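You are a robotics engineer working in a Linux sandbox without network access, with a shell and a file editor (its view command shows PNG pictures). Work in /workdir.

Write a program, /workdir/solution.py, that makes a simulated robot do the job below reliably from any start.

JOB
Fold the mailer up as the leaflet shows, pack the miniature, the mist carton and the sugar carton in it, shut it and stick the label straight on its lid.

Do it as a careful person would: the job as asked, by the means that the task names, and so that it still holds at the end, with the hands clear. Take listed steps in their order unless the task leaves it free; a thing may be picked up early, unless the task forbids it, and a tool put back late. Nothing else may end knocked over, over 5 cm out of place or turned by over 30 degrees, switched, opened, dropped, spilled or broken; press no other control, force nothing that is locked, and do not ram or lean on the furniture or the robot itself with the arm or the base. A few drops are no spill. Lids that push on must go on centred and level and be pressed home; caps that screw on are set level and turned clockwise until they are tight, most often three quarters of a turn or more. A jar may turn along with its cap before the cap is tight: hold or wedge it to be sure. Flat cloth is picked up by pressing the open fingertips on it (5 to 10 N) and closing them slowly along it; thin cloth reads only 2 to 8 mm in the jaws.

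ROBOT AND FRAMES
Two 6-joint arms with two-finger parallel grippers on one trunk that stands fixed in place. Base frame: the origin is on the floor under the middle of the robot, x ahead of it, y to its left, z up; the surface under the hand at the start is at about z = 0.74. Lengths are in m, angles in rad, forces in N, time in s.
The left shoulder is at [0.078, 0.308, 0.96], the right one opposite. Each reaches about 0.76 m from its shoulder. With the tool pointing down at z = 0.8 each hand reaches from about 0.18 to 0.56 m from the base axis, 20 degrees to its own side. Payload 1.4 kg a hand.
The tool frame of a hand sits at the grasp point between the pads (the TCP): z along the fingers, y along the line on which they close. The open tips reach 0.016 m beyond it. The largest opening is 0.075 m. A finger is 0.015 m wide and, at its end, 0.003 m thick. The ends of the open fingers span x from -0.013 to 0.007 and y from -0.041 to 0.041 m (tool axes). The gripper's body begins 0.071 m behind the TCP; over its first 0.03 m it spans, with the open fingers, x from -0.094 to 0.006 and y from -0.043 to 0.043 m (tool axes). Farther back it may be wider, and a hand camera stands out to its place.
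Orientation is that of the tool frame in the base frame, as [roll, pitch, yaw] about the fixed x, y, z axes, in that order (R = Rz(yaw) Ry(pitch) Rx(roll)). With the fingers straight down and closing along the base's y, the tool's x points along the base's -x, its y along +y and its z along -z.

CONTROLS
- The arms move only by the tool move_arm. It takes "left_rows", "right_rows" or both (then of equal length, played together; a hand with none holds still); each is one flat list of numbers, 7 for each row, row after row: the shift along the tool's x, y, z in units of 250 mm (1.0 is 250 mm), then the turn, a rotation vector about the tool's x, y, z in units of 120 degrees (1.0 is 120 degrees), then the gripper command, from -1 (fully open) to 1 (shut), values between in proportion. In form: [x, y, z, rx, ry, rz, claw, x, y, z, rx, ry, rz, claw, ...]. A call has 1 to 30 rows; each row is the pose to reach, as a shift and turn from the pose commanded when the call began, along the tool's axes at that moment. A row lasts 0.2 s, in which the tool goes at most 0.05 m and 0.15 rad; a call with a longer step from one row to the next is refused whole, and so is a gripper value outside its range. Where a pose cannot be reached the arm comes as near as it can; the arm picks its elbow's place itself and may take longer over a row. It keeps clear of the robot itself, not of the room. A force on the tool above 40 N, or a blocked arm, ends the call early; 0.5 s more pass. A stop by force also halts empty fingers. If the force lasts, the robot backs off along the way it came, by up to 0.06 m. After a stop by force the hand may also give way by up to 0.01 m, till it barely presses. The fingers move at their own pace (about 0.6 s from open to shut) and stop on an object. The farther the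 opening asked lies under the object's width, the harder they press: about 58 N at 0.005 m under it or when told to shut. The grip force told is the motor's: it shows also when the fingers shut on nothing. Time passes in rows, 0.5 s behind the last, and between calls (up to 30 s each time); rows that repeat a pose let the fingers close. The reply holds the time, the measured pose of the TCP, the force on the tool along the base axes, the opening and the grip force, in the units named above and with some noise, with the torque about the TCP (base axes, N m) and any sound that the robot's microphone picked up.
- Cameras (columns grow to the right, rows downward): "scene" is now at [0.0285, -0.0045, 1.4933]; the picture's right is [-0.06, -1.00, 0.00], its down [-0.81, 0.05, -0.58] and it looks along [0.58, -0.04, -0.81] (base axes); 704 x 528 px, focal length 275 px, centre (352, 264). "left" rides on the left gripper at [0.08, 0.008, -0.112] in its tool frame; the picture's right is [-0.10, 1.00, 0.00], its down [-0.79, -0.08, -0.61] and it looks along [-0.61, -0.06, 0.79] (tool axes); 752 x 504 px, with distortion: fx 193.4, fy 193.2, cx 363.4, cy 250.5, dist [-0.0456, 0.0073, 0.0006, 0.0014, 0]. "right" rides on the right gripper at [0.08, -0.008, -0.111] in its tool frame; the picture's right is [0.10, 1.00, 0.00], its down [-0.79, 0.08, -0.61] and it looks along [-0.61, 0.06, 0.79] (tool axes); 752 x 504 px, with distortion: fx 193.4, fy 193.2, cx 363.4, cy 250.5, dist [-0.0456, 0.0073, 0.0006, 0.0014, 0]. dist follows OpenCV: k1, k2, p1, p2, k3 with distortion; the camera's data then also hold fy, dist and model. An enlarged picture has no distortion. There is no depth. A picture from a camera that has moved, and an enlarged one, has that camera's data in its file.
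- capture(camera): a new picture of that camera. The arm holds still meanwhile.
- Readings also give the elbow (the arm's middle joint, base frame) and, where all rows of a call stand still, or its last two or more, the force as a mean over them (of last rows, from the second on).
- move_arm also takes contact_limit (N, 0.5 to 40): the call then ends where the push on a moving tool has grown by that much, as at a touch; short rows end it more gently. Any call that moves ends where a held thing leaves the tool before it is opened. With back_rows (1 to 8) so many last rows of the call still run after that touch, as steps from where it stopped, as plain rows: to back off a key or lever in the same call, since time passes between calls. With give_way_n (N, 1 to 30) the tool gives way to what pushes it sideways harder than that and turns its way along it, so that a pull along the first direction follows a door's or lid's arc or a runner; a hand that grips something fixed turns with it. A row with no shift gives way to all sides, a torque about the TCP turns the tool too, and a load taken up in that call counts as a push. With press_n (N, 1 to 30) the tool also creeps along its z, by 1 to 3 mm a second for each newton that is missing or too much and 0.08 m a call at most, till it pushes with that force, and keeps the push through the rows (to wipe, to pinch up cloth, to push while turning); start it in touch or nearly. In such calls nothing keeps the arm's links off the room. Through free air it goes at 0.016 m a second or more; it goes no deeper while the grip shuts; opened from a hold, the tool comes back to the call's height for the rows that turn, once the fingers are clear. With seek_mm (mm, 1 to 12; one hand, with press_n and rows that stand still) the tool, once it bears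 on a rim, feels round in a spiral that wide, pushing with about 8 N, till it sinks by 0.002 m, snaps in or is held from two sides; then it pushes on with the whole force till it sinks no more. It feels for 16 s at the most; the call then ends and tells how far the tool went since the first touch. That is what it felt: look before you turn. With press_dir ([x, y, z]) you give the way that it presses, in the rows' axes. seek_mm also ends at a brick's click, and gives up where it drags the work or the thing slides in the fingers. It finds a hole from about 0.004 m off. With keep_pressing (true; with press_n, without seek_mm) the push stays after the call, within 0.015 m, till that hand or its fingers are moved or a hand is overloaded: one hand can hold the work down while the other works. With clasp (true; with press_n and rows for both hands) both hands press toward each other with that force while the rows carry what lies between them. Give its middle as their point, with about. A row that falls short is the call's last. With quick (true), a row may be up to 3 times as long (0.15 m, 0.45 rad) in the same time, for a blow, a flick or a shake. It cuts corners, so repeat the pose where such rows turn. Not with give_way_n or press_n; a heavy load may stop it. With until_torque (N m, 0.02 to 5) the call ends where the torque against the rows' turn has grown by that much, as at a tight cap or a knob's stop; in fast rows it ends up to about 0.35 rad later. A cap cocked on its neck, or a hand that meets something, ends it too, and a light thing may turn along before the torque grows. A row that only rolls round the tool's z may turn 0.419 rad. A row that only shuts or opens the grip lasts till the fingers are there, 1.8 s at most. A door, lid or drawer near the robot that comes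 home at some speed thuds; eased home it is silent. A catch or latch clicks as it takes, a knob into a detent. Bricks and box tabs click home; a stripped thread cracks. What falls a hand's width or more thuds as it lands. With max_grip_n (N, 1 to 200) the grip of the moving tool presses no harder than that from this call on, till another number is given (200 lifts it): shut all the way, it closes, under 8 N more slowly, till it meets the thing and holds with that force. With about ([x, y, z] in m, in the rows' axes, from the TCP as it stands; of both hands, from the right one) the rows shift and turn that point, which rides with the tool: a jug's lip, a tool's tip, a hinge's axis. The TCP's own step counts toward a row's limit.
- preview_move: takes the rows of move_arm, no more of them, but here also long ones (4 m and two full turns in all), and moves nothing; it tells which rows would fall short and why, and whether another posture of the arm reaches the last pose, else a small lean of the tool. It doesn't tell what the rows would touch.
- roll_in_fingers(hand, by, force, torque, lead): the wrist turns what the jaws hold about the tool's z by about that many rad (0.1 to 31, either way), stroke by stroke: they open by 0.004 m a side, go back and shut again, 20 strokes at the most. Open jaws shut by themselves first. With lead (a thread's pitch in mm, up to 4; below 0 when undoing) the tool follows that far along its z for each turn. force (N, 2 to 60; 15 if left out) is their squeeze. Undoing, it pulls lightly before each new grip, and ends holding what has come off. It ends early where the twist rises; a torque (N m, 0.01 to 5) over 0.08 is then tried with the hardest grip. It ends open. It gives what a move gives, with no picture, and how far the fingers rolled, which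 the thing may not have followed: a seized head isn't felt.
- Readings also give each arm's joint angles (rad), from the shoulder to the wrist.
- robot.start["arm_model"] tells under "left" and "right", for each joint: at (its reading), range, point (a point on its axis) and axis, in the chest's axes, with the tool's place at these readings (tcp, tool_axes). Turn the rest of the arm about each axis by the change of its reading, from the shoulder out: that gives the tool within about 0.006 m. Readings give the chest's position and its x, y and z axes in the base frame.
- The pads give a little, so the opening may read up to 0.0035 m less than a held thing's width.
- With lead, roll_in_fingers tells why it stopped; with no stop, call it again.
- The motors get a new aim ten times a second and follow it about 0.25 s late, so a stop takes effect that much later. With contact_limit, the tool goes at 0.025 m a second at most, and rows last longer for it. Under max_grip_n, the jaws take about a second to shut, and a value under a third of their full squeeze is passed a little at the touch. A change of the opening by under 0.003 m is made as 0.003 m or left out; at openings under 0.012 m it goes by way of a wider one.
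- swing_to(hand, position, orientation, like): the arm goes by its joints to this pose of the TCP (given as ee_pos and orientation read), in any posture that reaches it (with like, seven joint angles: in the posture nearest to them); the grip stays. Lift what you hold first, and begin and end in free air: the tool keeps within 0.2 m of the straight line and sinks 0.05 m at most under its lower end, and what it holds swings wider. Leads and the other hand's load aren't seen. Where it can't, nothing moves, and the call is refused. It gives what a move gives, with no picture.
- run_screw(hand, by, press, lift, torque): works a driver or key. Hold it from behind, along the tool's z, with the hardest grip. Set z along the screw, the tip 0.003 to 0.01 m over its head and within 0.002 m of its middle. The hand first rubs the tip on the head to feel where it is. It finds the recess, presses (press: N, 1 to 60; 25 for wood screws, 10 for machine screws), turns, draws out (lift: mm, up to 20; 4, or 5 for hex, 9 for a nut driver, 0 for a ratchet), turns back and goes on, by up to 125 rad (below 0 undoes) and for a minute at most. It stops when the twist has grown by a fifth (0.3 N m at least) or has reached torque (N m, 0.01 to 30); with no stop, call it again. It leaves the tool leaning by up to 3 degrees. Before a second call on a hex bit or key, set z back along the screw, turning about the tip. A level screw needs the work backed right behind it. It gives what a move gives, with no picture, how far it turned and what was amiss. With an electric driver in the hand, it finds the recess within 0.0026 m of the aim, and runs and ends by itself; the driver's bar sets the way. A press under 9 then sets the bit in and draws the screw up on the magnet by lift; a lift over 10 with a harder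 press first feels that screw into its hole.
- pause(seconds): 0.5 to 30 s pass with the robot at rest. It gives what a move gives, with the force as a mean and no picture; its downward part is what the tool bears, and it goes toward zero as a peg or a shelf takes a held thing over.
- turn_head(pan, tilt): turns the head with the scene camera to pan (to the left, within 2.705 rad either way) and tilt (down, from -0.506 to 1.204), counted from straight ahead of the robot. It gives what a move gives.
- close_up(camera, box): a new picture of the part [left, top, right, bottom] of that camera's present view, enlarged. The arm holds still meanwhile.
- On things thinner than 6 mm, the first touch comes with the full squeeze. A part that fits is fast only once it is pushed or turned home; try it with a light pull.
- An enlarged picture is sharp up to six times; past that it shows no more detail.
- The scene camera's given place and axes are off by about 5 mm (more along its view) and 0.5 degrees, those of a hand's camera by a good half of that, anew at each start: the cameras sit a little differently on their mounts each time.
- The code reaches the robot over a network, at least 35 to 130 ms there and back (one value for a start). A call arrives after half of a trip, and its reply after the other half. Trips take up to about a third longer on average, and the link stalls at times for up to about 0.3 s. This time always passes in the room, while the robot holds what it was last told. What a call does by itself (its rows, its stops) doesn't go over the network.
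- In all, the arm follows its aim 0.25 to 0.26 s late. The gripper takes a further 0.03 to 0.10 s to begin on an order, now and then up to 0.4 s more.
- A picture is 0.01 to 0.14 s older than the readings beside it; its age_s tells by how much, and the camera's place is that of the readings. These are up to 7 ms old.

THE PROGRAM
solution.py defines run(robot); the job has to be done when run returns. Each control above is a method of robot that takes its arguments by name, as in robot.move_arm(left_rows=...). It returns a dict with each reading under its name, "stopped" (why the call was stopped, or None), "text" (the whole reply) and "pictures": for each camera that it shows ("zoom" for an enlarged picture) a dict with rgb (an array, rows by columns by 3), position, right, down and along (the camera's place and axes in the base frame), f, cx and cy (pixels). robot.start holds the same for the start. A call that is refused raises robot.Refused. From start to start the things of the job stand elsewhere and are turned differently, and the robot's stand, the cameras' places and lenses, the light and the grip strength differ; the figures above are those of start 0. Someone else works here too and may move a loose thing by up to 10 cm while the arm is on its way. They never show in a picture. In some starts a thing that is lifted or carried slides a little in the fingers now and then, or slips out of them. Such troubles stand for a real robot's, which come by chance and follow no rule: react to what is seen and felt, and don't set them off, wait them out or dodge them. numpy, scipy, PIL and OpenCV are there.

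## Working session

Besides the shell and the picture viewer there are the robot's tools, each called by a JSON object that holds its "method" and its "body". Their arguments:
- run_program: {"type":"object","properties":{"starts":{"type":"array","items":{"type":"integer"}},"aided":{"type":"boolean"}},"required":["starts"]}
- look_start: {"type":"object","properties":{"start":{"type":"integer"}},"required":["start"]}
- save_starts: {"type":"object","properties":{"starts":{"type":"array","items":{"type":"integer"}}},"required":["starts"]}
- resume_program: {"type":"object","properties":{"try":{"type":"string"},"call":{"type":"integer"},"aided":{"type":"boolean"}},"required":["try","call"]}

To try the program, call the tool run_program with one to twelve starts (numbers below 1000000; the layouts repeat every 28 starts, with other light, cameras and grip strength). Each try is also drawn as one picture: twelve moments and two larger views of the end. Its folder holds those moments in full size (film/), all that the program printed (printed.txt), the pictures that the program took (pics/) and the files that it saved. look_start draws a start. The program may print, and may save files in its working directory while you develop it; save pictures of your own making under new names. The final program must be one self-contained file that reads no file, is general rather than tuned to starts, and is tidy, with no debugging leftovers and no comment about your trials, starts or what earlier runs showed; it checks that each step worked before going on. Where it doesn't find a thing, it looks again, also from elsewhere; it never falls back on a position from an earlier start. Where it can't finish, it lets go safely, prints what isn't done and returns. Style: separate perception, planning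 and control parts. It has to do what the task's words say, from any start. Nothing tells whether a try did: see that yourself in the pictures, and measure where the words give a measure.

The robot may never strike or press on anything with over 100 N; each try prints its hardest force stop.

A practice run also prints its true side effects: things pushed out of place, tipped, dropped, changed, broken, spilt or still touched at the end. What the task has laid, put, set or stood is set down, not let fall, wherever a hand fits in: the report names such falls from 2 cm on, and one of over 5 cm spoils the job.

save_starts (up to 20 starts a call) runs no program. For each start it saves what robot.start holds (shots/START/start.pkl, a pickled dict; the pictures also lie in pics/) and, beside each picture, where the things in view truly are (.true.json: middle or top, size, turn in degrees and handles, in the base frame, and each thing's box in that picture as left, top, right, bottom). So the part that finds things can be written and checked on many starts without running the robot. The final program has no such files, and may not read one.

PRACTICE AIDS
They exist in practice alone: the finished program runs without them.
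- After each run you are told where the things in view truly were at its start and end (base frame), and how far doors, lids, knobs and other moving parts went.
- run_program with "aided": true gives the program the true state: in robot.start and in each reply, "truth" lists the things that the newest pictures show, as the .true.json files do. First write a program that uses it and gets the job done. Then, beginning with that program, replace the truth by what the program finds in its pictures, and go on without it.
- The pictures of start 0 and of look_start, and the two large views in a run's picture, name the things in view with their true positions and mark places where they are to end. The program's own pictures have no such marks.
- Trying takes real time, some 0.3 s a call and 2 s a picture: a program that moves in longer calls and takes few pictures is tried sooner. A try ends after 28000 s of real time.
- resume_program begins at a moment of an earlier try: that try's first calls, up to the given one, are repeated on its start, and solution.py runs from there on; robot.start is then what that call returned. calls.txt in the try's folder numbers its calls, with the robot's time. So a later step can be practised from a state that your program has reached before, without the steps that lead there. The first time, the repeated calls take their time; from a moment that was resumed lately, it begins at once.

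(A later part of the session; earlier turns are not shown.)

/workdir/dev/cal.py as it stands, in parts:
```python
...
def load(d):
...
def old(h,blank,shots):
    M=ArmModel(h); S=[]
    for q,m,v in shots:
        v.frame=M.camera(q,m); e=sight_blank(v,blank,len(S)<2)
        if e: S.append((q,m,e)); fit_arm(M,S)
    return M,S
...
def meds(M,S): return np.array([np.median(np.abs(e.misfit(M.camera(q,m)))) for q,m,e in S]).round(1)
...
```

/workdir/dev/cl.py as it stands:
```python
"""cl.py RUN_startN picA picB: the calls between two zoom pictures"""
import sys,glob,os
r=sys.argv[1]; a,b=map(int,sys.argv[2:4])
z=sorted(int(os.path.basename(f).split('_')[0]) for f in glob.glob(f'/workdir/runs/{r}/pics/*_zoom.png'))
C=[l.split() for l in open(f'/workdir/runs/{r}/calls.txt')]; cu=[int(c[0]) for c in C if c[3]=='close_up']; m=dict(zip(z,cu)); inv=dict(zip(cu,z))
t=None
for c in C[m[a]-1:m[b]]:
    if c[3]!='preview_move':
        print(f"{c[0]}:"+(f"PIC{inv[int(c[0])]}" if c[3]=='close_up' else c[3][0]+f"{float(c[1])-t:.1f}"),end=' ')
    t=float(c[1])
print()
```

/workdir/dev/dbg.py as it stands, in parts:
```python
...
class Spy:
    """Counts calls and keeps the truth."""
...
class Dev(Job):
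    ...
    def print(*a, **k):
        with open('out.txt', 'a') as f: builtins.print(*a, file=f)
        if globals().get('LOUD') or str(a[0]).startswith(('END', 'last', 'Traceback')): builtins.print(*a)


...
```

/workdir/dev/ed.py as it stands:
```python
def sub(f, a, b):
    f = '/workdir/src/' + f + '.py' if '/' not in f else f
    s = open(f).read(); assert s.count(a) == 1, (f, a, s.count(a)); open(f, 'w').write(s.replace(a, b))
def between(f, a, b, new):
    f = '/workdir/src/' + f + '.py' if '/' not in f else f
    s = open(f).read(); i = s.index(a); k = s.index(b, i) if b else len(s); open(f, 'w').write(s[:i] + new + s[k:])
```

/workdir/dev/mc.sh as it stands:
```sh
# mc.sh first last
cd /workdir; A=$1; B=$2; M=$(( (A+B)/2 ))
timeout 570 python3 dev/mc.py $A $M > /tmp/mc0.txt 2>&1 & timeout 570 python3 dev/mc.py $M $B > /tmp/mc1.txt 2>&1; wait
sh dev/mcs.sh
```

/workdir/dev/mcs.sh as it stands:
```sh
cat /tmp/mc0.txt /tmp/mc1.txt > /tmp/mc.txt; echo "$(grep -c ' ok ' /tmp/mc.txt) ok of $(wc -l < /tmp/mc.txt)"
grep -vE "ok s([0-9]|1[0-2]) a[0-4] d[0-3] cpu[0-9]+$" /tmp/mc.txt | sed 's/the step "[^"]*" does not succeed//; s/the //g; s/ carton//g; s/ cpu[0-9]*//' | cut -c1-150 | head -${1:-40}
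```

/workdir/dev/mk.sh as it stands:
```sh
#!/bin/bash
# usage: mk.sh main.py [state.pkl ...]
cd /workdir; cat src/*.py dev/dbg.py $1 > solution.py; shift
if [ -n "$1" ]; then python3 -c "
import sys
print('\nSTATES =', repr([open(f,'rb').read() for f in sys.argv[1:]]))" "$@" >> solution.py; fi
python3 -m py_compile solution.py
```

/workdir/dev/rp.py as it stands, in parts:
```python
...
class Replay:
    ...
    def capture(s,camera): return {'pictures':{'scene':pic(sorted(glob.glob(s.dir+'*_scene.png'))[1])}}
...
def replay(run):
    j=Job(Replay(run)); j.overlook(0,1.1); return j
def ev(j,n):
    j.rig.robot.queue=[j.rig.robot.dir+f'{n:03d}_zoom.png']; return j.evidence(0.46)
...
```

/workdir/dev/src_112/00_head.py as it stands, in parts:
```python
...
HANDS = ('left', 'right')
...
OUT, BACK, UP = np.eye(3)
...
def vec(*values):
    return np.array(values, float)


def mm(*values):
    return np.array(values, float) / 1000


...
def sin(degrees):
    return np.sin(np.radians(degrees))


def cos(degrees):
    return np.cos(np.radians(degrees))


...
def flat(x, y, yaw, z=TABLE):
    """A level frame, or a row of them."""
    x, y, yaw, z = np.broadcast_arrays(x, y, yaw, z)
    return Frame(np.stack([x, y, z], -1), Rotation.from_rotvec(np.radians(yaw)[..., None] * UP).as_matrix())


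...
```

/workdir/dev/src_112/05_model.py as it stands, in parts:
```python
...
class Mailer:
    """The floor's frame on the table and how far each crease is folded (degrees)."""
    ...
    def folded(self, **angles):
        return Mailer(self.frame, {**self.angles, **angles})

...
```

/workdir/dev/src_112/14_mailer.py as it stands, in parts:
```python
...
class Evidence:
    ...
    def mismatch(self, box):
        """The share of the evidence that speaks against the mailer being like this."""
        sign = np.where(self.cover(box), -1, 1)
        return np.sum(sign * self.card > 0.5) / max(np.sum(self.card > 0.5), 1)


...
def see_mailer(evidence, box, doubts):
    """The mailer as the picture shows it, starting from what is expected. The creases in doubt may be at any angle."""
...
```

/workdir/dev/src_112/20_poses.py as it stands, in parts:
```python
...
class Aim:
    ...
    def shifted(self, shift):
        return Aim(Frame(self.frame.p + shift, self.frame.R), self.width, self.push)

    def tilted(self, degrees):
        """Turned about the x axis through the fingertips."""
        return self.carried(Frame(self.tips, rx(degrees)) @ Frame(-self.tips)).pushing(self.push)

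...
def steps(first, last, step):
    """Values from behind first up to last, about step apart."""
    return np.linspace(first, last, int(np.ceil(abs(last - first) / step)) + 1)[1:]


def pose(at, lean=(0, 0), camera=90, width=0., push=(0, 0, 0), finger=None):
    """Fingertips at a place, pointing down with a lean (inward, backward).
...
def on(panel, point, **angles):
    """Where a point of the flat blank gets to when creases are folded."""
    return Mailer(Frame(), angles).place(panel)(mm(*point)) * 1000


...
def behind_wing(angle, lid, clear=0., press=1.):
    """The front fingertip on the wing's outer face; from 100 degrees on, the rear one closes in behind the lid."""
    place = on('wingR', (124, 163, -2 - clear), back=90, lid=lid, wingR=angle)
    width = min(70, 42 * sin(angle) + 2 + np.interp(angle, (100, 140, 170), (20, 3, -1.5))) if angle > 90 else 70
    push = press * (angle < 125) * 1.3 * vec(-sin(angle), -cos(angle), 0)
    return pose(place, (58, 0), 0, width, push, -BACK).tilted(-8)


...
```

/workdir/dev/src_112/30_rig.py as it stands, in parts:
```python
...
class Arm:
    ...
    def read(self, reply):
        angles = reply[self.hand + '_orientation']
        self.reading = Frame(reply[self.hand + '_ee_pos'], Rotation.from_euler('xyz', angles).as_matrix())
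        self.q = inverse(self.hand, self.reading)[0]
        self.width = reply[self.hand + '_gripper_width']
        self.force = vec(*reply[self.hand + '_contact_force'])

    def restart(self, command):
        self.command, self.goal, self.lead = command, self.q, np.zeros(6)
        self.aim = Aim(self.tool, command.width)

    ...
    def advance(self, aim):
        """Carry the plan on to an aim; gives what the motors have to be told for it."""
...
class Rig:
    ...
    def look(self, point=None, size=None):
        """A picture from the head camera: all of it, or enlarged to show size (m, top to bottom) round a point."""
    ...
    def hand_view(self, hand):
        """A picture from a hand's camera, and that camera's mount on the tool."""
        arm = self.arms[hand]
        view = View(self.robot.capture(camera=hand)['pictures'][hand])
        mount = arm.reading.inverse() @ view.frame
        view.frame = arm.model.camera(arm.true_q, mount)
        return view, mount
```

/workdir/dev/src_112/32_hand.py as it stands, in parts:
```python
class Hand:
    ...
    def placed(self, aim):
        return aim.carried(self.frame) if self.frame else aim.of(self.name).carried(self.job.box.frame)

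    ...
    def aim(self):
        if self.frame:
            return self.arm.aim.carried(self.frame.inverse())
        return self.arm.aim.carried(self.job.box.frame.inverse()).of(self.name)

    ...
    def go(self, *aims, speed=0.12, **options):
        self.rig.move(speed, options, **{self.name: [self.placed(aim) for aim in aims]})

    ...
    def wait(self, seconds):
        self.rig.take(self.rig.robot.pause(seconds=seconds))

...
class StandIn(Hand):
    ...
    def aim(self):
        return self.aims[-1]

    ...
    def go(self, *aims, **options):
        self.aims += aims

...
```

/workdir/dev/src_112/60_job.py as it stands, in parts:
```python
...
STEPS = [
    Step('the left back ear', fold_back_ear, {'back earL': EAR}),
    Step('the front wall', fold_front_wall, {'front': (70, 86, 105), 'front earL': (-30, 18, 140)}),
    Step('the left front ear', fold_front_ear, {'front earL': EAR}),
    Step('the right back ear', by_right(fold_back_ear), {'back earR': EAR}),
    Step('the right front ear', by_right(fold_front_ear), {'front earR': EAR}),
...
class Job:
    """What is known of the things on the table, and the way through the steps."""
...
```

View /workdir/pics/m.png

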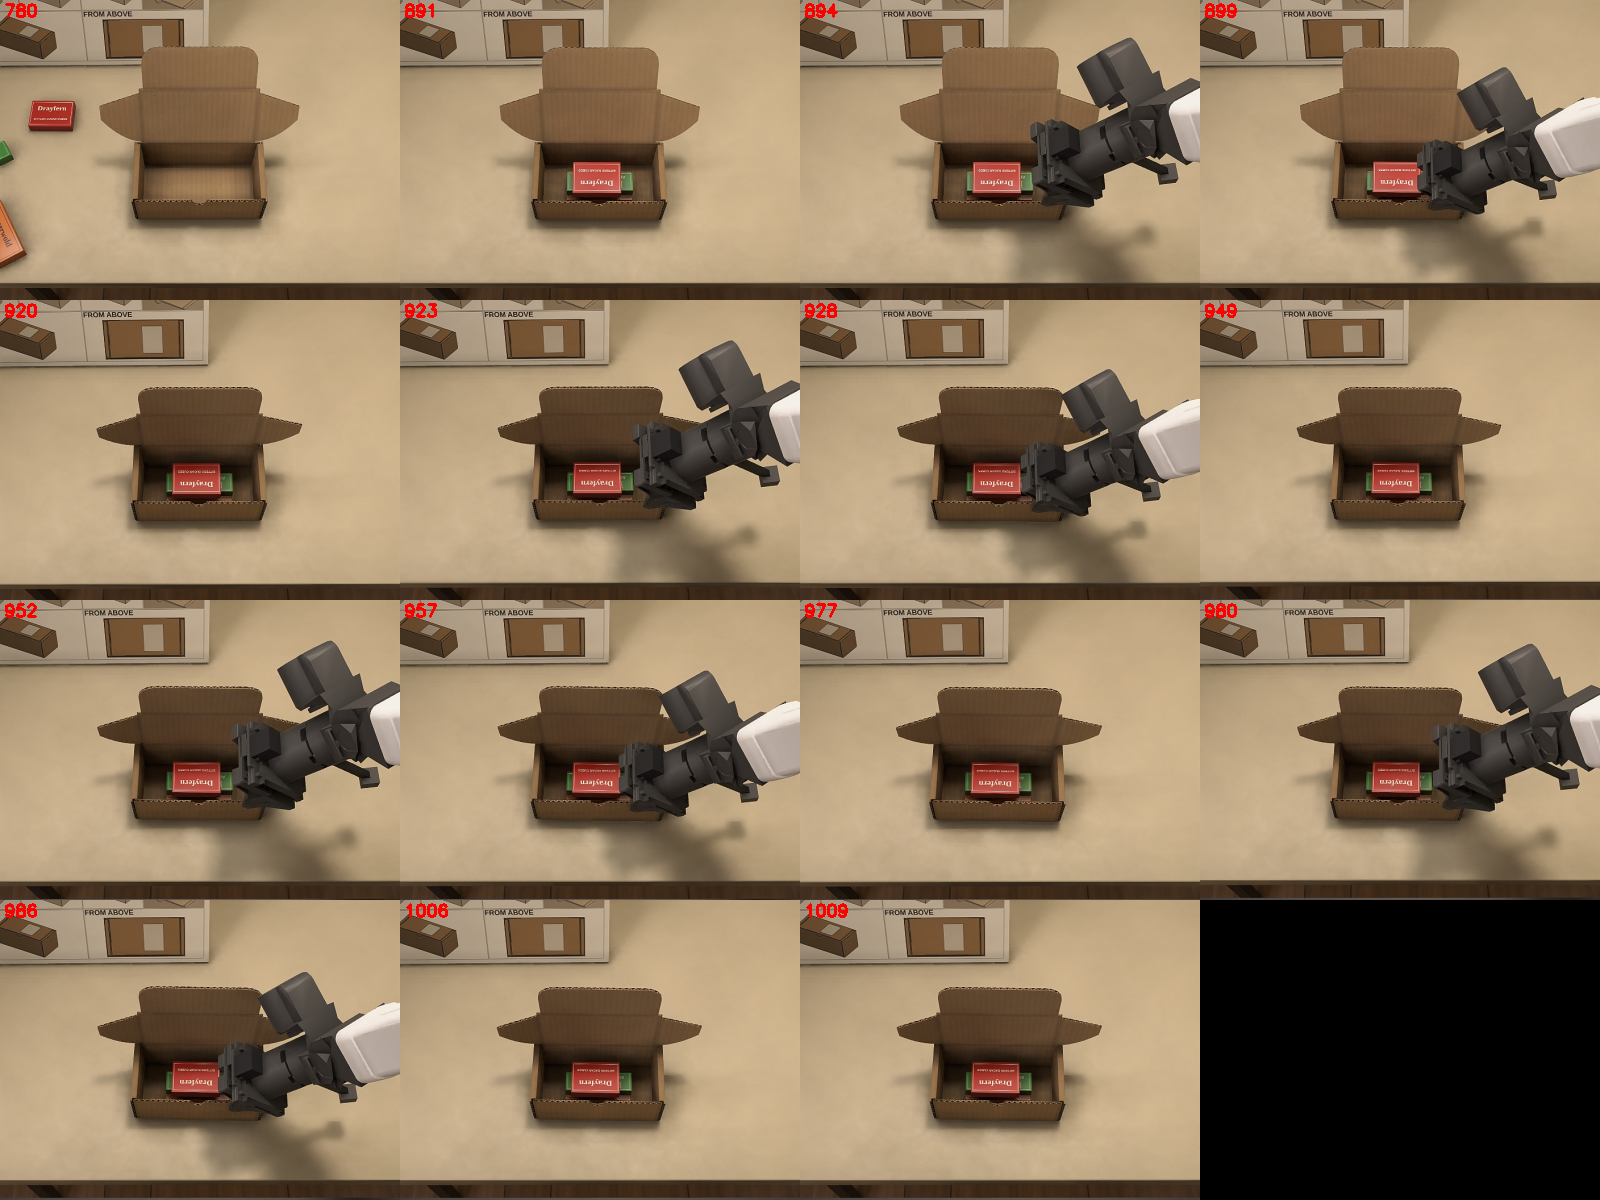

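```bash
cd /workdir && grep -n "def behind_wing" -A12 src/20_poses.py; sed -n '/^def grip_box/,/^def fold_wing/p' src/40_fold.py | head -50; sed -n '/^def see_mailer/,/^def /p' src/14_mailer.py; sed -n '/^def fit_mailer/,/^def /p' src/14_mailer.py; cat > /tmp/a.py <<'E'
exec(open('dev/rp.py').read())
j=replay('117_start554')
box=Mailer(flat(.359,-.003,-91))
for s in STEPS[:10]: box=box.folded(**s.usual)
for n in (780,891,894,899,920,949):
    e=ev(j,n); b=see_mailer(e,box,['lid']); print(n,b.frame.p.round(4),round(b.frame.yaw,1),{k:round(b.angles[k]) for k in('lid','flap','wingL','wingR')},round(e.mismatch(b),3))
    b=see_mailer(e,box,['wingL'] if n>900 else []); print('   ',b.frame.p.round(4),round(b.frame.yaw,1),{k:round(b.angles[k]) for k in('lid','flap','wingL','wingR')},round(e.mismatch(b),3)); box=b
E
python3 /tmp/a.py
```

```text
161:def behind_wing(angle, lid, clear=0., press=1.):
162-    """The front fingertip on the wing's outer face; from 100 degrees on, the rear one closes in behind the lid."""
163-    place = on('wingR', (124, 163, -2 - clear), back=90, lid=lid, wingR=angle)
164-    width = min(70, 42 * sin(angle) + 2 + np.interp(angle, (100, 140, 170), (20, 3, -1.5))) if angle > 90 else 70
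165-    push = press * (angle < 125) * 1.3 * vec(-sin(angle), -cos(angle), 0)
166-    return pose(place, (58, 0), 0, width, push, -BACK).tilted(-8)
167-
168-
169-def on_flap(angle, lid, width=0., clear=0., skew=0.):
170-    """The jaws round the flap's corner."""
171-    place = on('flap', (50 + 0.77 * clear, 230 + 0.64 * clear, 1.5), back=90, lid=lid, flap=angle)
172-    return pose(place, (50, 0), 0, width).tilted(lid + angle + skew)
173-
def grip_box(hand):
    hand.hover(on_box_front(30, 45))
    hand.go(on_box_front(30))
    hand.go(on_box_front(10), on_box_front(), on_box_front(), on_box_front(down=10), speed=0.06, max_grip_n=200)
    if hand.empty:
        raise Trouble('the jaws have missed the front wall')
    hand.job.observe()


def release_box(hand):
    hand.go(on_box_front(), on_box_front(24), speed=0.06)
    hand.go(on_box_front(24, 45))


def fold_wing(hand, holder):
def see_mailer(evidence, box, doubts):
    """The mailer as the picture shows it, starting from what is expected. The creases in doubt may be at any angle."""
    def scanned(guess):
        for _ in range(min(len(doubts), 2)):
            for crease in doubts:
                angles = range(-45, 70, 3) if crease == 'lid' else range(-6, 130, 3)
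                guess = max((guess.folded(**{crease: angle}) for angle in [guess.angles[crease], *angles]), key=evidence.score)
            guess = fit_mailer(evidence, guess, sorted({*guess.loose, *doubts}), 8)
        return guess

    fit = fit_mailer(evidence, box, box.loose, 32)
    return max(scanned(fit), scanned(box), key=evidence.score) if doubts else fit


def uneven(view, box, front, back):
def fit_mailer(evidence, box, creases, coarsest):
    """Shift and turn the mailer and fold these creases, by ever smaller steps, till it agrees best with the picture."""
    def varied(x):
        return Mailer(box.frame @ Frame(mm(*x[:2], 0), rz(x[2])), {**box.angles, **{c: box.angles[c] + a for c, a in zip(creases, x[3:])}})

    def score(x):
        return evidence.score(varied(x), shown) - 3 * np.abs(x[3:]).sum()

    x = np.zeros(3 + len(creases))
    for size in coarsest / 2. ** np.arange(np.log2(coarsest) + 2):
        moves = list(np.diag([size, size, size / 3] + [size] * len(creases))[:3 if size > 4 else None])
        shown = evidence.shown(varied(x))
        best, idle = score(x), 0
        for move in cycle(moves + [-move for move in moves]):
            trial = score(x + move)
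            x, best, idle = (x + move, trial, 0) if trial > best else (x, best, idle + 1)
            if idle == 2 * len(moves):
                break
    return varied(x)


def search_mailer(evidence, box):
780 [ 0.3657 -0.0196  0.74  ] -89.8 {'lid': -23, 'flap': 0, 'wingL': 0, 'wingR': 0} 0.021
    [ 0.3657 -0.0196  0.74  ] -89.8 {'lid': -23, 'flap': 0, 'wingL': 0, 'wingR': 0} 0.021
891 [ 0.3647 -0.0191  0.74  ] -90.0 {'lid': -23, 'flap': 0, 'wingL': 0, 'wingR': 0} 0.02
    [ 0.3647 -0.0191  0.74  ] -90.0 {'lid': -23, 'flap': 0, 'wingL': 0, 'wingR': 0} 0.02
894 [ 0.3647 -0.0201  0.74  ] -89.8 {'lid': -23, 'flap': 0, 'wingL': 0, 'wingR': 0} 0.016
    [ 0.3647 -0.0201  0.74  ] -89.8 {'lid': -23, 'flap': 0, 'wingL': 0, 'wingR': 0} 0.016
899 [ 0.3657 -0.0206  0.74  ] -90.0 {'lid': -23, 'flap': 0, 'wingL': 0, 'wingR': 0} 0.016
    [ 0.3657 -0.0206  0.74  ] -90.0 {'lid': -23, 'flap': 0, 'wingL': 0, 'wingR': 0} 0.016
920 [ 0.3637 -0.0186  0.74  ] -89.8 {'lid': 4, 'flap': 0, 'wingL': 0, 'wingR': 0} 0.045
    [ 0.3637 -0.0191  0.74  ] -89.8 {'lid': 4, 'flap': 0, 'wingL': 9, 'wingR': 0} 0.034
949 [ 0.3622 -0.0186  0.74  ] -90.5 {'lid': 4, 'flap': 0, 'wingL': 9, 'wingR': 0} 0.032
    [ 0.3622 -0.0181  0.74  ] -90.7 {'lid': 4, 'flap': 0, 'wingL': 10, 'wingR': 0} 0.031
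```

```bash
cd /workdir && ls runs/117_start554/film; python3 dev/cl.py 117_start554 891 923 2>&1 | head -40 | cut -c1-200; python3 -c "
import cv2,glob
print(cv2.imread(sorted(glob.glob('runs/117_start554/film/*'))[0]).shape)"
```

```text
00_0s.png
01_42s.png
02_78s.png
03_135s.png
04_198s.png
05_279s.png
06_352s.png
07_495s.png
08_691s.png
09_857s.png
10_1003s.png
11_1154s.png
840:PIC891 842:m3.8 843:PIC894 845:m1.0 847:m2.4 848:PIC899 850:m5.8 852:m1.1 854:m4.4 855:p4.6 857:m2.0 859:m1.2 861:m5.7 863:m1.8 865:m1.0 867:m3.9 868:PIC920 870:m4.8 871:PIC923 
(400, 640, 3)
```

```bash
cd /workdir && sed -n '/^class Arm:/,/def refit/p' src/30_rig.py | grep -v '^$'; sed -n '77,82p' src/30_rig.py; python3 - <<'E'
__name__='x'
exec(open('dev/cal.py').read())
blank,out=load('runs/117_start554'); print(blank.p,blank.yaw)
for h in HANDS:
    M,S=old(h,blank,out[h]); print(h,meds(M,S),list(M.x.round(4).astype(float).tolist()))
E
```

```text
class Arm:
    """One arm's state: what it was told, and what that takes to overcome friction."""
    def __init__(self, hand, reply):
        self.hand, self.model = hand, ArmModel(hand)
        self.read(reply)
        self.lash = np.zeros(6)
        self.restart(Aim(self.reading, self.width))
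    def read(self, reply):
        angles = reply[self.hand + '_orientation']
        self.reading = Frame(reply[self.hand + '_ee_pos'], Rotation.from_euler('xyz', angles).as_matrix())
        self.q = inverse(self.hand, self.reading)[0]
        self.width = reply[self.hand + '_gripper_width']
        self.force = vec(*reply[self.hand + '_contact_force'])
    def restart(self, command):
        self.command, self.goal, self.lead = command, self.q, np.zeros(6)
        self.aim = Aim(self.tool, command.width)
    @property
    def true_q(self):
        return self.q - self.lash
    @property
    def tool(self):
        return self.model.tool(self.true_q)
    @property
    def lag(self):
        """How far the fingertips are from their aim."""
        return self.aim.tips - self.tool(vec(0, 0, TIP))
    @property
    def lacking(self):
        """The further push that would bring the fingertips to their aim."""
        arms = levers(self.hand, self.q)
        return np.linalg.solve(arms.T @ (arms / STIFFNESS[:, None]), self.lag)
    @property
    def parts(self):
        return self.model.parts(self.true_q, self.width)
    def refit(self, sights):
                break
        return Aim(told, aim.width).shifted(vec(max(-room, 0), 0, 0))

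    def rows(self, commands):
        """move_arm's rows for these commands."""
        rows, origin = [], self.command.frame.inverse()
[ 0.442 -0.176  0.74 ] -75.97145173993451
left [0.6 0.7 0.2 0.3 0.5 0.4 0.7] [-0.0089, -0.0178, 0.0023, -0.0007, -0.0004, 0.0018, 0.0043, -0.0092, -0.0375, 0.0175, -0.0465, 0.0018, -0.0019, 0.0003, 0.0055, -0.0012, 0.0013]
right [0.4 0.4 0.5 0.6 0.4 0.5 0.6 0.9 0.3] [0.0139, -0.0157, -0.0038, 0.0051, -0.0214, -0.0016, 0.0244, -0.0014, 0.0363, -0.01, 0.0396, 0.0035, -0.0006, -0.0036, -0.0028, 0.0023, 0.0005]
```

```bash
cd /workdir && cat > dev/wghead.py <<'E'
def setup(robot):
    j = Job(robot); L, R = j.hands
    L.arm.model.x = vec(-0.0089, -0.0178, 0.0023, -0.0007, -0.0004, 0.0018, 0.0043, -0.0092, -0.0375, 0.0175, -0.0465, 0.0018, -0.0019, 0.0003, 0.0055, -0.0012, 0.0013)
    R.arm.model.x = vec(0.0139, -0.0157, -0.0038, 0.0051, -0.0214, -0.0016, 0.0244, -0.0014, 0.0363, -0.01, 0.0396, 0.0035, -0.0006, -0.0036, -0.0028, 0.0023, 0.0005)
    box = Mailer(flat(.3657, -.0206, -90))
    for s in STEPS[:10]: box = box.folded(**s.usual)
    j.box = box.folded(lid=-23); j.rig.look()
    return j, L, R
def snap(j):
    j.rig.look(j.box.frame(mm(-70, 50, 110)), 0.25); j.rig.hand_view('left')
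E
cat dev/wghead.py - > dev/wg.py <<'E'
def run(robot):
    j, L, R = setup(robot); lid = -23; start = behind_wing(0, lid, 12, 0)
    L.arm.restart(L.arm.command)
    for s in (1, 1, .5, 0): L.arm.command = L.arm.advance(L.placed(start.shifted(s * mm(45, 0, 20))))
    print('lag', (1000 * L.lag).round(1)); snap(j)
    A = list(steps(0, 172, 10))
    for k in range(0, 15, 3):
        L.go(*(behind_wing(a, np.interp(a, (0, 45), (lid, -8))) for a in A[k:k + 3]), speed=0.07)
        print(round(A[k + 2]), (1000 * L.lag).round(1)); snap(j)
E
sh dev/mk.sh dev/wg.py; grep -n "^def steps" -A4 src/00_head.py
```

```text
(no output)
```

{"method": "resume_program", "body": {"try": "117_start554", "call": 852, "aided": true}}

```text
start 554: the program ran to its end; ended at 1007 s after 23 calls; force stops 0; side effects: gs box front is still touched; gs box left dust is still touched; picture: runs/118_start554/film.png
truly, at the start (base frame, m): mailer middle [0.437, -0.163, 0.741], turned -76.0 degrees; miniature middle [0.339, 0.227, 0.75], turned 163.0 degrees; mailer inside top [0.441, -0.162, 0.743], turned -76.0 degrees; mist carton middle [0.511, 0.036, 0.748], turned 111.0 degrees; sugar carton middle [0.532, 0.173, 0.748], turned 24.0 degrees; label middle [0.307, -0.52, 0.815], turned -123.0 degrees; mailer front wall middle [0.36, -0.182, 0.741], turned to 0.0 degrees (shut 90.0, open 0.0); mailer left front ear middle [0.335, -0.074, 0.741], turned to -0.0 degrees (shut 90.0, open 0.0); mailer right front ear middle [0.387, -0.288, 0.741], turned to -0.0 degrees (shut 90.0, open 0.0); mailer left outer wall middle [0.407, -0.039, 0.741], turned to -0.0 degrees (shut 90.0, open 0.0); mailer left wall top middle [0.398, -0.004, 0.741], turned to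 -0.0 degrees (shut 90.0, open 0.0); mailer right outer wall middle [0.467, -0.286, 0.741], turned to -0.0 degrees (shut 90.0, open 0.0); mailer left inner wall middle [0.39, 0.031, 0.741], turned to -0.0 degrees (shut 90.0, open 0.0); mailer back wall middle [0.515, -0.144, 0.741], turned to -0.0 degrees (shut 90.0, open 0.0); mailer left back ear middle [0.487, -0.037, 0.741], turned to 0.0 degrees (shut 90.0, open 0.0); mailer right wall top middle [0.476, -0.322, 0.741], turned to -0.0 degrees (shut 90.0, open 0.0)
truly, at the end (base frame, m): mailer middle [0.36, -0.006, 0.742], turned -91.0 degrees; miniature middle [0.359, -0.007, 0.753], turned 89.0 degrees; mist carton middle [0.357, -0.007, 0.772], turned 90.0 degrees; sugar carton middle [0.356, -0.003, 0.788], turned 89.0 degrees; mailer left lid wing middle [0.39, 0.1, 0.85], turned to 9.4 degrees (shut 90.0, open 0.0); mailer right wall top middle [0.358, -0.096, 0.809], turned to 81.6 degrees (shut 90.0, open 0.0); mailer front wall middle [0.313, -0.005, 0.775], turned to 90.4 degrees (shut 90.0, open 0.0); mailer right outer wall middle [0.358, -0.099, 0.776], turned to 89.6 degrees (shut 90.0, open 0.0); mailer lid middle [0.392, -0.006, 0.852], turned to 14.1 degrees (shut 90.0, open 0.0); mailer left wall top middle [0.36, 0.084, 0.809], turned to 82.9 degrees (shut 90.0, open 0.0); mailer tuck flap middle [0.373, -0.006, 0.924], turned to -1.1 degrees (shut 90.0, open 0.0); mailer right lid wing middle [0.391, -0.112, 0.851], turned to 1.2 degrees (shut 90.0, open 0.0); mailer left inner wall middle [0.36, 0.081, 0.777], turned to 96.4 degrees (shut 90.0, open 0.0); mailer back wall middle [0.405, -0.006, 0.776], turned to 91.1 degrees (shut 90.0, open 0.0); mailer left outer wall middle [0.36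, 0.088, 0.776], turned to 89.6 degrees (shut 90.0, open 0.0); mailer left front ear middle [0.334, 0.085, 0.773], turned to 89.4 degrees (shut 90.0, open 0.0)
truly, parts that move: mailer front wall turns from 90 (shut) to 0 (open) degrees: 0 at the start, 0 to 147.1 on the way, 90.4 at the end; mailer left front ear turns from 90 (shut) to 0 (open) degrees: -0 at the start, -28 to 146.4 on the way, 89.4 at the end; mailer right front ear turns from 90 (shut) to 0 (open) degrees: -0 at the start, -27.9 to 156.2 on the way, 89.4 at the end; mailer left outer wall turns from 90 (shut) to 0 (open) degrees: -0 at the start, -6 to 90.2 on the way, 89.6 at the end; mailer left wall top turns from 90 (shut) to 0 (open) degrees: -0 at the start, -0.2 to 98.6 on the way, 82.9 at the end; mailer right outer wall turns from 90 (shut) to 0 (open) degrees: -0 at the start, -0 to 90.3 on the way, 89.6 at the end; mailer left inner wall turns from 90 (shut) to 0 (open) degrees: -0 at the start, -0 to 110 on the way, 96.4 at the end; mailer back wall turns from 90 (shut) to 0 (open) degrees: -0 at the start, -0 to 91.1 on the way, 91.1 at the end
```

```bash
cd /workdir && cp dev/sol_117.py solution.py; cat runs/118_start554/out.txt | head; cat > dev/pp.py <<'E'
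"""pp.py RUN_startN [hand]: montage of the last zoom + hand picture pairs"""
import glob,cv2,numpy as np,os,sys
d=sys.argv[1]; h=(sys.argv[2:] or ['left'])[0]; key=lambda f:int(os.path.basename(f).split('_')[0])
Z=sorted(glob.glob(f'/workdir/runs/{d}/pics/*_zoom.png'),key=key)[-6:][:4]; H=sorted(glob.glob(f'/workdir/runs/{d}/pics/*_{h}.png'),key=key)[-6:][:4]
a=[cv2.resize(cv2.imread(f),(400,300),interpolation=cv2.INTER_AREA) for f in Z]; b=[cv2.imread(f)[80:380,165:565] for f in H]
cv2.imwrite('/workdir/pics/m.png',np.vstack([np.hstack(a),np.hstack(b)]))
E
python3 dev/pp.py 118_start554
```

```text
lag [2.3 3.4 0.4]
29 [-0.3  1.1  3.2]
57 [-8.1 -2.5  1. ]
86 [-13.   -3.4   0.6]
115 [-14.5  -0.   -4.1]
143 [-6.4 -0.7 -2.7]
```

View /workdir/pics/m.png

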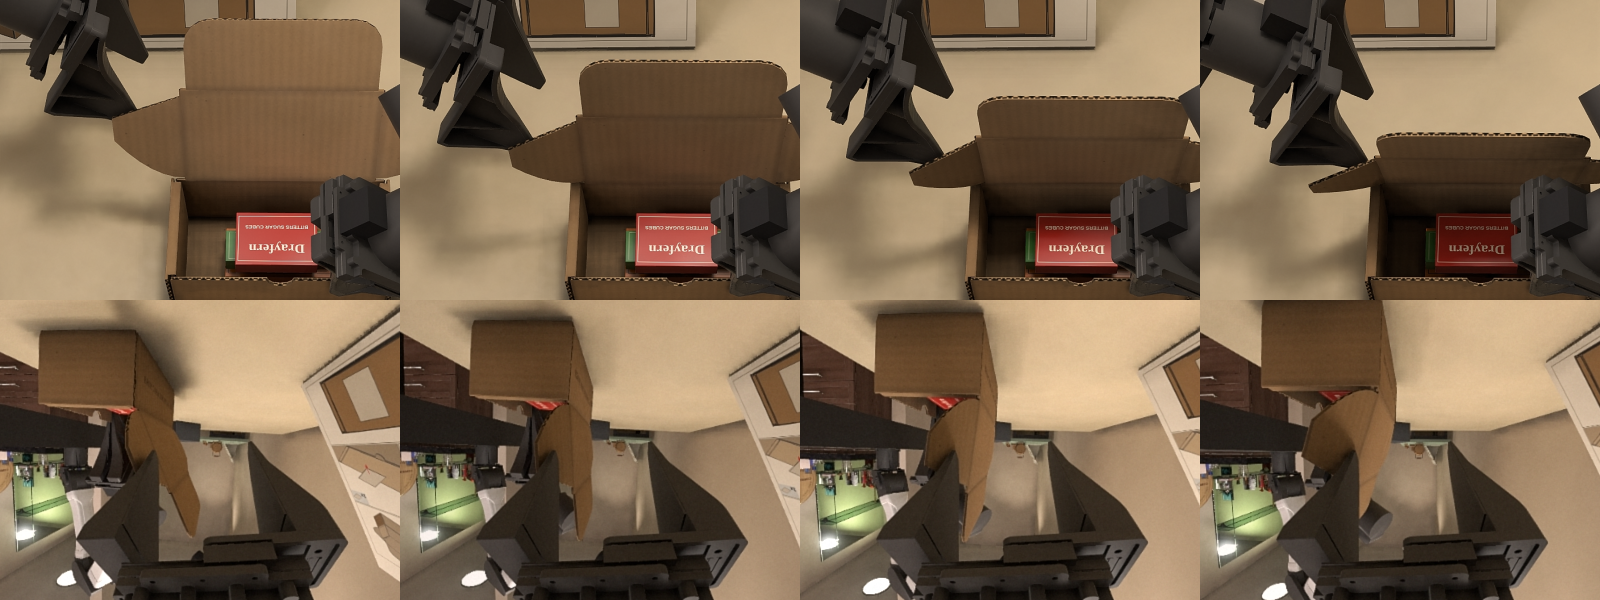

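```bash
cd /workdir && grep -n "wing\|'lid'" src/05_model.py | head -8 | cut -c1-220; grep -n "^def pose" -A14 src/20_poses.py; cat >> dev/wghead.py <<'E'
def angles(j, w='left'):
    r = j.rig.robot.capture(camera=w); T = {t['name']: t for t in (r['truth']['things'] if isinstance(r['truth'], dict) and 'things' in r['truth'] else r['truth'])}
    return [{k: v for k, v in T.get(n, {}).items() if k not in ('name', 'box', 'size', 'handles')} for n in (f'mailer {w} lid wing', 'mailer lid')]
E
grep -n "truth" dev/dbg.py | head -6 | cut -c1-260; grep -n "def shot" -A12 dev/dbg.py | cut -c1-220
```

```text
18:        'lid': ('back', (0, 113.5), (0, 1), mirrored([(82.7, 113.5), (82.7, 203.4)])),
19:        'flap': ('lid', (0, 203.4), (0, 1), mirrored([(78, 203.4), (78, 241), (76, 250), (71, 258), (63, 263), (54, 265)]))}
28:                ('wing', 'lid', 82.4, [(82.4, 116), (92, 117), (102, 120.3), (112, 126), (122, 133.8), (131, 142.5),
64:        return self.angles['lid'] > 75
74:            return [] if self.shut else ['lid'] + [name for name in ('flap', 'wingL', 'wingR') if self.angles[name] > 20]
56:def pose(at, lean=(0, 0), camera=90, width=0., push=(0, 0, 0), finger=None):
57-    """Fingertips at a place, pointing down with a lean (inward, backward).
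58-
59-    camera: where the hand's camera stands, from outward (0) over the front (90) to inward (180).
60-    finger: if given, the place is that of the fingertip which lies this way."""
61-    z = unit([-np.tan(np.radians(lean[0])), np.tan(np.radians(lean[1])), -1])
62-    y = unit(np.cross(z, [cos(camera), -sin(camera), 0]))
63-    R = np.array([np.cross(y, z), y, z]).T
64-    aside = 0 if finger is None else np.sign(y @ finger) * (width / 2 + 1.5) / 1000
65-    return Aim(Frame(mm(*at) - R @ vec(0, aside, TIP), R), width / 1000, push)
66-
67-
68-def on(panel, point, **angles):
69-    """Where a point of the flat blank gets to when creases are folded."""
70-    return Mailer(Frame(), angles).place(panel)(mm(*point)) * 1000
13:    """Counts calls and keeps the truth."""
15:        self.r = robot; self.start = robot.start; self.Refused = robot.Refused; self.n = 0; self.truth = {}
22:            if rep.get('truth'): self.truth = {t['name'].replace('mailer ', ''): t for t in rep['truth']}
46:    """Takes the mailer from the truth, and logs."""
57:        st = dict(n=s.rig.robot.n, reply={k: v for k, v in s.rig.reply.items() if k not in ('pictures', 'truth')},
62:        T = s.rig.robot.truth; m = T.get('mailer')
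68:    def shot(s, tag, v=None, prior=None):
69-        v = v or s.look(s.box.frame(mm(0, 50, 40)), 0.46); box, tilt, z = s.true_box()
70-        s.log.append(dict(n=s.rig.robot.n, tag=tag, step=s.step, view=pack_view(v), tint=s.tint, true=freeze(box), tilt=tilt, prior=freeze(prior or s.box), seen=freeze(s.box), arms=freeze(s.rig.arms), T=s.rig.robot.tr
71-        return box, tilt, z
72-    def tell(s, box, tilt, z):
73-        if box is None: return 'no truth'
74-        d = s.box.frame.inverse() @ box.frame; out = ''
75-        for n, a in box.angles.items():
76-            if abs(a - s.shown.get(n, 0)) > 2.5: out += f'{SHORT[n]}={a:.0f} '; s.shown[n] = a
77-        if np.abs(d.p).max() > 0.0025 or abs(d.yaw) > 1.5 or tilt > 1: out += f'|{d.p[0] * 1000:.0f},{d.p[1] * 1000:.0f},{d.yaw:.0f}' + (f' t{tilt}' if tilt > 1 else '')
78-        return out
79-    def now(s, hand):
80-        a = hand.arm; r = lambda v: ','.join(f'{x:.0f}' for x in v); B = s.box.frame.R.T; m = vec(SIDE[hand.name] * -1, 1, 1)
```

```bash
cd /workdir && sed -n 29,30p src/05_model.py; sed -n 63,66p dev/dbg.py | cut -c1-200; sed -n 12,13p dev/dbg.py; python3 - <<'E'
import json,glob
for f in glob.glob('shots/0/pics/000_scene.true.json'):
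    for t in json.load(open(f))['things']:
        if 'wing' in t['name']: print(t); break
E
```

```text
                                       (139.7, 153.5), (139.7, 176.5), (82.4, 196.5)])):
            table[name + side] = (parent, (s * crease, 0), (s, 0), [(s * x, y) for x, y in outline[::s]])
        if m is None: return None, 0, 0
        F = flat(*m['centre'][:2], m['yaw'])
        if s.C is None: s.C = s.box.frame @ F.inverse()
        s.sticky.update({TRUE_NAME[k]: t['now'] for k, t in T.items() if 'now' in t})
class Spy:
    """Counts calls and keeps the truth."""
{'name': 'mailer right lid wing', 'centre': [0.569, -0.351, 0.741], 'handles': [[0.565, -0.378, 0.741]], 'moves': 'turns', 'axis': [-0.9, 0.43, 0.0], 'pivot': [0.579, -0.329, 0.741], 'now': 0.0, 'shut_open': [90.0, 0.0], 'box': [437, 249, 457, 266]}
```

```bash
cd /workdir && python3 - <<'E'
s=open('dev/wghead.py').read(); s=s[:s.index('def angles')]
s=s.replace('j = Job(robot)','j = Job(Spy(robot))')
s+='''def angles(j, w='left'):
    j.rig.robot.capture(camera=w); T = j.rig.robot.truth
    return [T.get(n, {}).get('now') for n in (f'{w} lid wing', 'lid')]
def bw(spot):
    def behind(angle, lid, clear=0., press=1.):
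        place = on('wingR', (*spot, -2 - clear), back=90, lid=lid, wingR=angle)
        width = min(70, (spot[0] - 82) * sin(angle) + 2 + np.interp(angle, (100, 140, 170), (20, 3, -1.5))) if angle > 90 else 70
        push = press * (angle < 125) * 1.3 * vec(-sin(angle), -cos(angle), 0)
        return pose(place, (58, 0), 0, width, push, -BACK).tilted(-8)
    return behind
def trial(robot, spot, path):
    j, L, R = setup(robot); lid = -23; start = bw((124, 163))(0, lid, 12, 0); f = bw(spot)
    L.arm.restart(L.arm.command)
    for s in (1, 1, .5, 0): L.arm.command = L.arm.advance(L.placed(start.shifted(s * mm(45, 0, 20))))
    start = f(0, lid, 12, 0); L.go(start.shifted(mm(45, 0, 20))); L.go(start)
    A = list(steps(0, 172, 10))
    for k in range(0, 18, 2):
        L.go(*(f(a, path(a, lid)) for a in A[k:k + 2]), speed=0.07)
        print(round(A[k + 1]), round(path(A[k + 1], lid)), (1000 * L.lag).round(), angles(j))
    L.wait(4); L.go(*(f(a, -12, 4, 0) for a in steps(172, 80, 15)), speed=0.08); L.go(L.aim.shifted(mm(50, 0, 20))); print('end', angles(j))
'''
open('dev/wghead.py','w').write(s)
E
cat dev/wghead.py - > dev/wg.py <<'E'
def run(robot): trial(robot, (124, 150), lambda a, lid: np.interp(a, (0, 45), (lid, -8)))
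E
sh dev/mk.sh dev/wg.py
```

```text
(no output)
```

{"method": "resume_program", "body": {"try": "117_start554", "call": 852, "aided": true}}

```text
start 554: the program ran to its end; ended at 1020 s after 38 calls; force stops 0; side effects: gs box front is still touched; picture: runs/119_start554/film.png
truly, at the start (base frame, m): mailer middle [0.437, -0.163, 0.741], turned -76.0 degrees; miniature middle [0.339, 0.227, 0.75], turned 163.0 degrees; mailer inside top [0.441, -0.162, 0.743], turned -76.0 degrees; mist carton middle [0.511, 0.036, 0.748], turned 111.0 degrees; sugar carton middle [0.532, 0.173, 0.748], turned 24.0 degrees; label middle [0.307, -0.52, 0.815], turned -123.0 degrees; mailer front wall middle [0.36, -0.182, 0.741], turned to 0.0 degrees (shut 90.0, open 0.0); mailer left front ear middle [0.335, -0.074, 0.741], turned to -0.0 degrees (shut 90.0, open 0.0); mailer right front ear middle [0.387, -0.288, 0.741], turned to -0.0 degrees (shut 90.0, open 0.0); mailer left outer wall middle [0.407, -0.039, 0.741], turned to -0.0 degrees (shut 90.0, open 0.0); mailer left wall top middle [0.398, -0.004, 0.741], turned to -0.0 degrees (shut 90.0, open 0.0); mailer right outer wall middle [0.467, -0.286, 0.741], turned to -0.0 degrees (shut 90.0, open 0.0); mailer left inner wall middle [0.39, 0.031, 0.741], turned to -0.0 degrees (shut 90.0, open 0.0); mailer back wall middle [0.515, -0.144, 0.741], turned to -0.0 degrees (shut 90.0, open 0.0); mailer left back ear middle [0.487, -0.037, 0.741], turned to 0.0 degrees (shut 90.0, open 0.0); mailer right wall top middle [0.476, -0.322, 0.741], turned to -0.0 degrees (shut 90.0, open 0.0)
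truly, at the end (base frame, m): mailer middle [0.363, -0.01, 0.741], turned -93.0 degrees; miniature middle [0.363, -0.011, 0.753], turned 87.0 degrees; mist carton middle [0.361, -0.011, 0.771], turned 87.0 degrees; sugar carton middle [0.36, -0.006, 0.788], turned 87.0 degrees; mailer right wall top middle [0.358, -0.1, 0.809], turned to 81.7 degrees (shut 90.0, open 0.0); mailer right inner wall middle [0.358, -0.096, 0.777], turned to 97.6 degrees (shut 90.0, open 0.0); mailer front wall middle [0.317, -0.007, 0.775], turned to 90.4 degrees (shut 90.0, open 0.0); mailer right outer wall middle [0.358, -0.103, 0.775], turned to 89.6 degrees (shut 90.0, open 0.0); mailer left lid wing middle [0.403, 0.065, 0.857], turned to 100.8 degrees (shut 90.0, open 0.0); mailer left wall top middle [0.368, 0.08, 0.809], turned to 82.9 degrees (shut 90.0, open 0.0); mailer back wall middle [0.409, -0.012, 0.775], turned to 90.9 degrees (shut 90.0, open 0.0); mailer right lid wing middle [0.415, -0.119, 0.851], turned to 1.1 degrees (shut 90.0, open 0.0); mailer lid middle [0.422, -0.013, 0.851], turned to -18.1 degrees (shut 90.0, open 0.0); mailer left outer wall middle [0.369, 0.084, 0.775], turned to 89.6 degrees (shut 90.0, open 0.0); mailer left inner wall middle [0.368, 0.076, 0.777], turned to 96.4 degrees (shut 90.0, open 0.0); mailer tuck flap middle [0.444, -0.014, 0.923], turned to 0.8 degrees (shut 90.0, open 0.0)
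truly, parts that move: mailer front wall turns from 90 (shut) to 0 (open) degrees: 0 at the start, 0 to 91.1 on the way, 90.4 at the end; mailer left front ear turns from 90 (shut) to 0 (open) degrees: -0 at the start, -0 to -0 on the way, -0 at the end; mailer right front ear turns from 90 (shut) to 0 (open) degrees: -0 at the start, -0 to -0 on the way, -0 at the end; mailer left outer wall turns from 90 (shut) to 0 (open) degrees: -0 at the start, -0 to 89.6 on the way, 89.6 at the end; mailer left wall top turns from 90 (shut) to 0 (open) degrees: -0 at the start, -0 to 82.9 on the way, 82.9 at the end; mailer right outer wall turns from 90 (shut) to 0 (open) degrees: -0 at the start, -0 to 89.7 on the way, 89.6 at the end; mailer left inner wall turns from 90 (shut) to 0 (open) degrees: -0 at the start, -0 to 96.4 on the way, 96.4 at the end; mailer back wall turns from 90 (shut) to 0 (open) degrees: -0 at the start, -0 to 91.1 on the way, 90.9 at the end
```

```bash
cd /workdir && cp dev/sol_117.py solution.py; cat $(ls -d runs/*_start554 | tail -1)/out.txt | head -14
```

```text
19 -17 [2. 2. 4.] [13.0, -10.9]
38 -10 [-4. -1.  3.] [25.6, -9.2]
57 -8 [-3. -0.  2.] [52.6, -9.2]
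76 -8 [2. 2. 2.] [81.7, -16.6]
96 -8 [2. 2. 0.] [97.9, -18.7]
115 -8 [ 0.  2. -0.] [114.5, -19.9]
134 -8 [-4. -8.  2.] [125.9, -16.3]
153 -8 [ -5. -11.   2.] [143.7, -12.1]
172 -8 [ -9. -14.   1.] [172.0, -10.8]
end [100.8, -18.1]
```

```bash
cd /workdir; grep -h " 172 " runs/116_start53[2-9]/out.txt | cut -c1-110 | head -14
```

```text
 866 172 L(e 13,5,-1 L -5,0,-3 w7) Lid=-11 Fl=0 wL=172 |1,3,-2
 897 172 R(e 12,4,-3 L -5,0,-3 w7) Lid=-11 wR=172 
 804 172 L(e 10,1,-2 L -4,0,-1 w7) Lid=-10 Fl=0 wL=172 
 835 172 R(e 14,5,-4 L -6,1,-3 w7) Lid=-11 wR=172 
 891 172 L(e 11,4,-2 L -5,0,-3 w7) Lid=-10 Fl=-0 wL=172 
 924 172 R(e 12,3,-4 L -5,0,-3 w7) Lid=-10 wR=172 
 808 172 L(e 11,3,-3 L -6,0,-3 w7) F=90 Lid=-10 wL=172 
 857 172 R(e 10,4,-1 L -5,0,-3 w7) Lid=-11 wR=172 
 841 172 L(e 13,5,-2 L -5,0,-3 w7) Lid=-11 wL=172 
 872 172 R(e 14,5,-2 L -6,1,-3 w7) Lid=-10 wR=172 
 841 172 L(e 8,3,-3 L -5,-0,-2 w7) Lid=-10 Fl=0 wL=172 
 894 172 R(e 8,4,-1 L -4,0,-1 w7) Lid=-10 wR=172 
 938 172 L(e 10,2,-3 L -4,-0,-2 w6) Lid=-9 Fl=0 wL=172 
 969 172 R(e 12,3,-1 L -6,1,-3 w6) Lid=-10 wR=172 
```

```bash
cd /workdir && cat > /tmp/e.py <<'E'
exec(open('dev/ed.py').read())
sub('20_poses', '''    """The front fingertip on the wing's outer face; from 100 degrees on, the rear one closes in behind the lid."""
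    place = on('wingR', (124, 163, -2 - clear)''', '''    """The front fingertip low on the wing, with little lever on the lid; from 100 degrees on, the rear one closes in behind the lid."""
    place = on('wingR', (124, 150, -2 - clear)''')
sub('40_fold', 'np.interp(a, (0, 45), (lid, -8))', 'np.interp(a, (0, 45, 140), (lid, lid + 15, -8))')
E
python3 /tmp/e.py
cat dev/wghead.py - > dev/wg.py <<'E'
def run(robot):
    j, L, R = setup(robot); lid = -23; f = bw((124, 163)); start = f(0, lid, 12, 0)
    L.arm.restart(L.arm.command)
    for s in (1, 1, .5, 0): L.arm.command = L.arm.advance(L.placed(start.shifted(s * mm(45, 0, 20))))
    def out(f): L.wait(4); L.go(*(f(a, -12, 4, 0) for a in steps(172, 80, 15)), speed=0.08); L.go(L.aim.shifted(mm(50, 0, 20))); print('end', angles(j))
    L.go(*(f(a, np.interp(a, (0, 45), (lid, -8))) for a in steps(0, 172, 10)), speed=0.07); out(f)
    lid = angles(j)[1]; start = behind_wing(0, lid, 12, 0)
    L.go(L.aim.shifted(mm(30, 0, 0)), start.shifted(mm(45, 0, 20))); L.go(start)
    A = list(steps(0, 172, 10))
    for k in range(0, 18, 3):
        L.go(*(behind_wing(a, np.interp(a, (0, 45, 140), (lid, lid + 15, -8))) for a in A[k:k + 3]), speed=0.07)
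        print(round(A[k + 2]), (1000 * L.lag).round(), angles(j))
    out(behind_wing)
E
sh dev/mk.sh dev/wg.py
```

```text
(no output)
```

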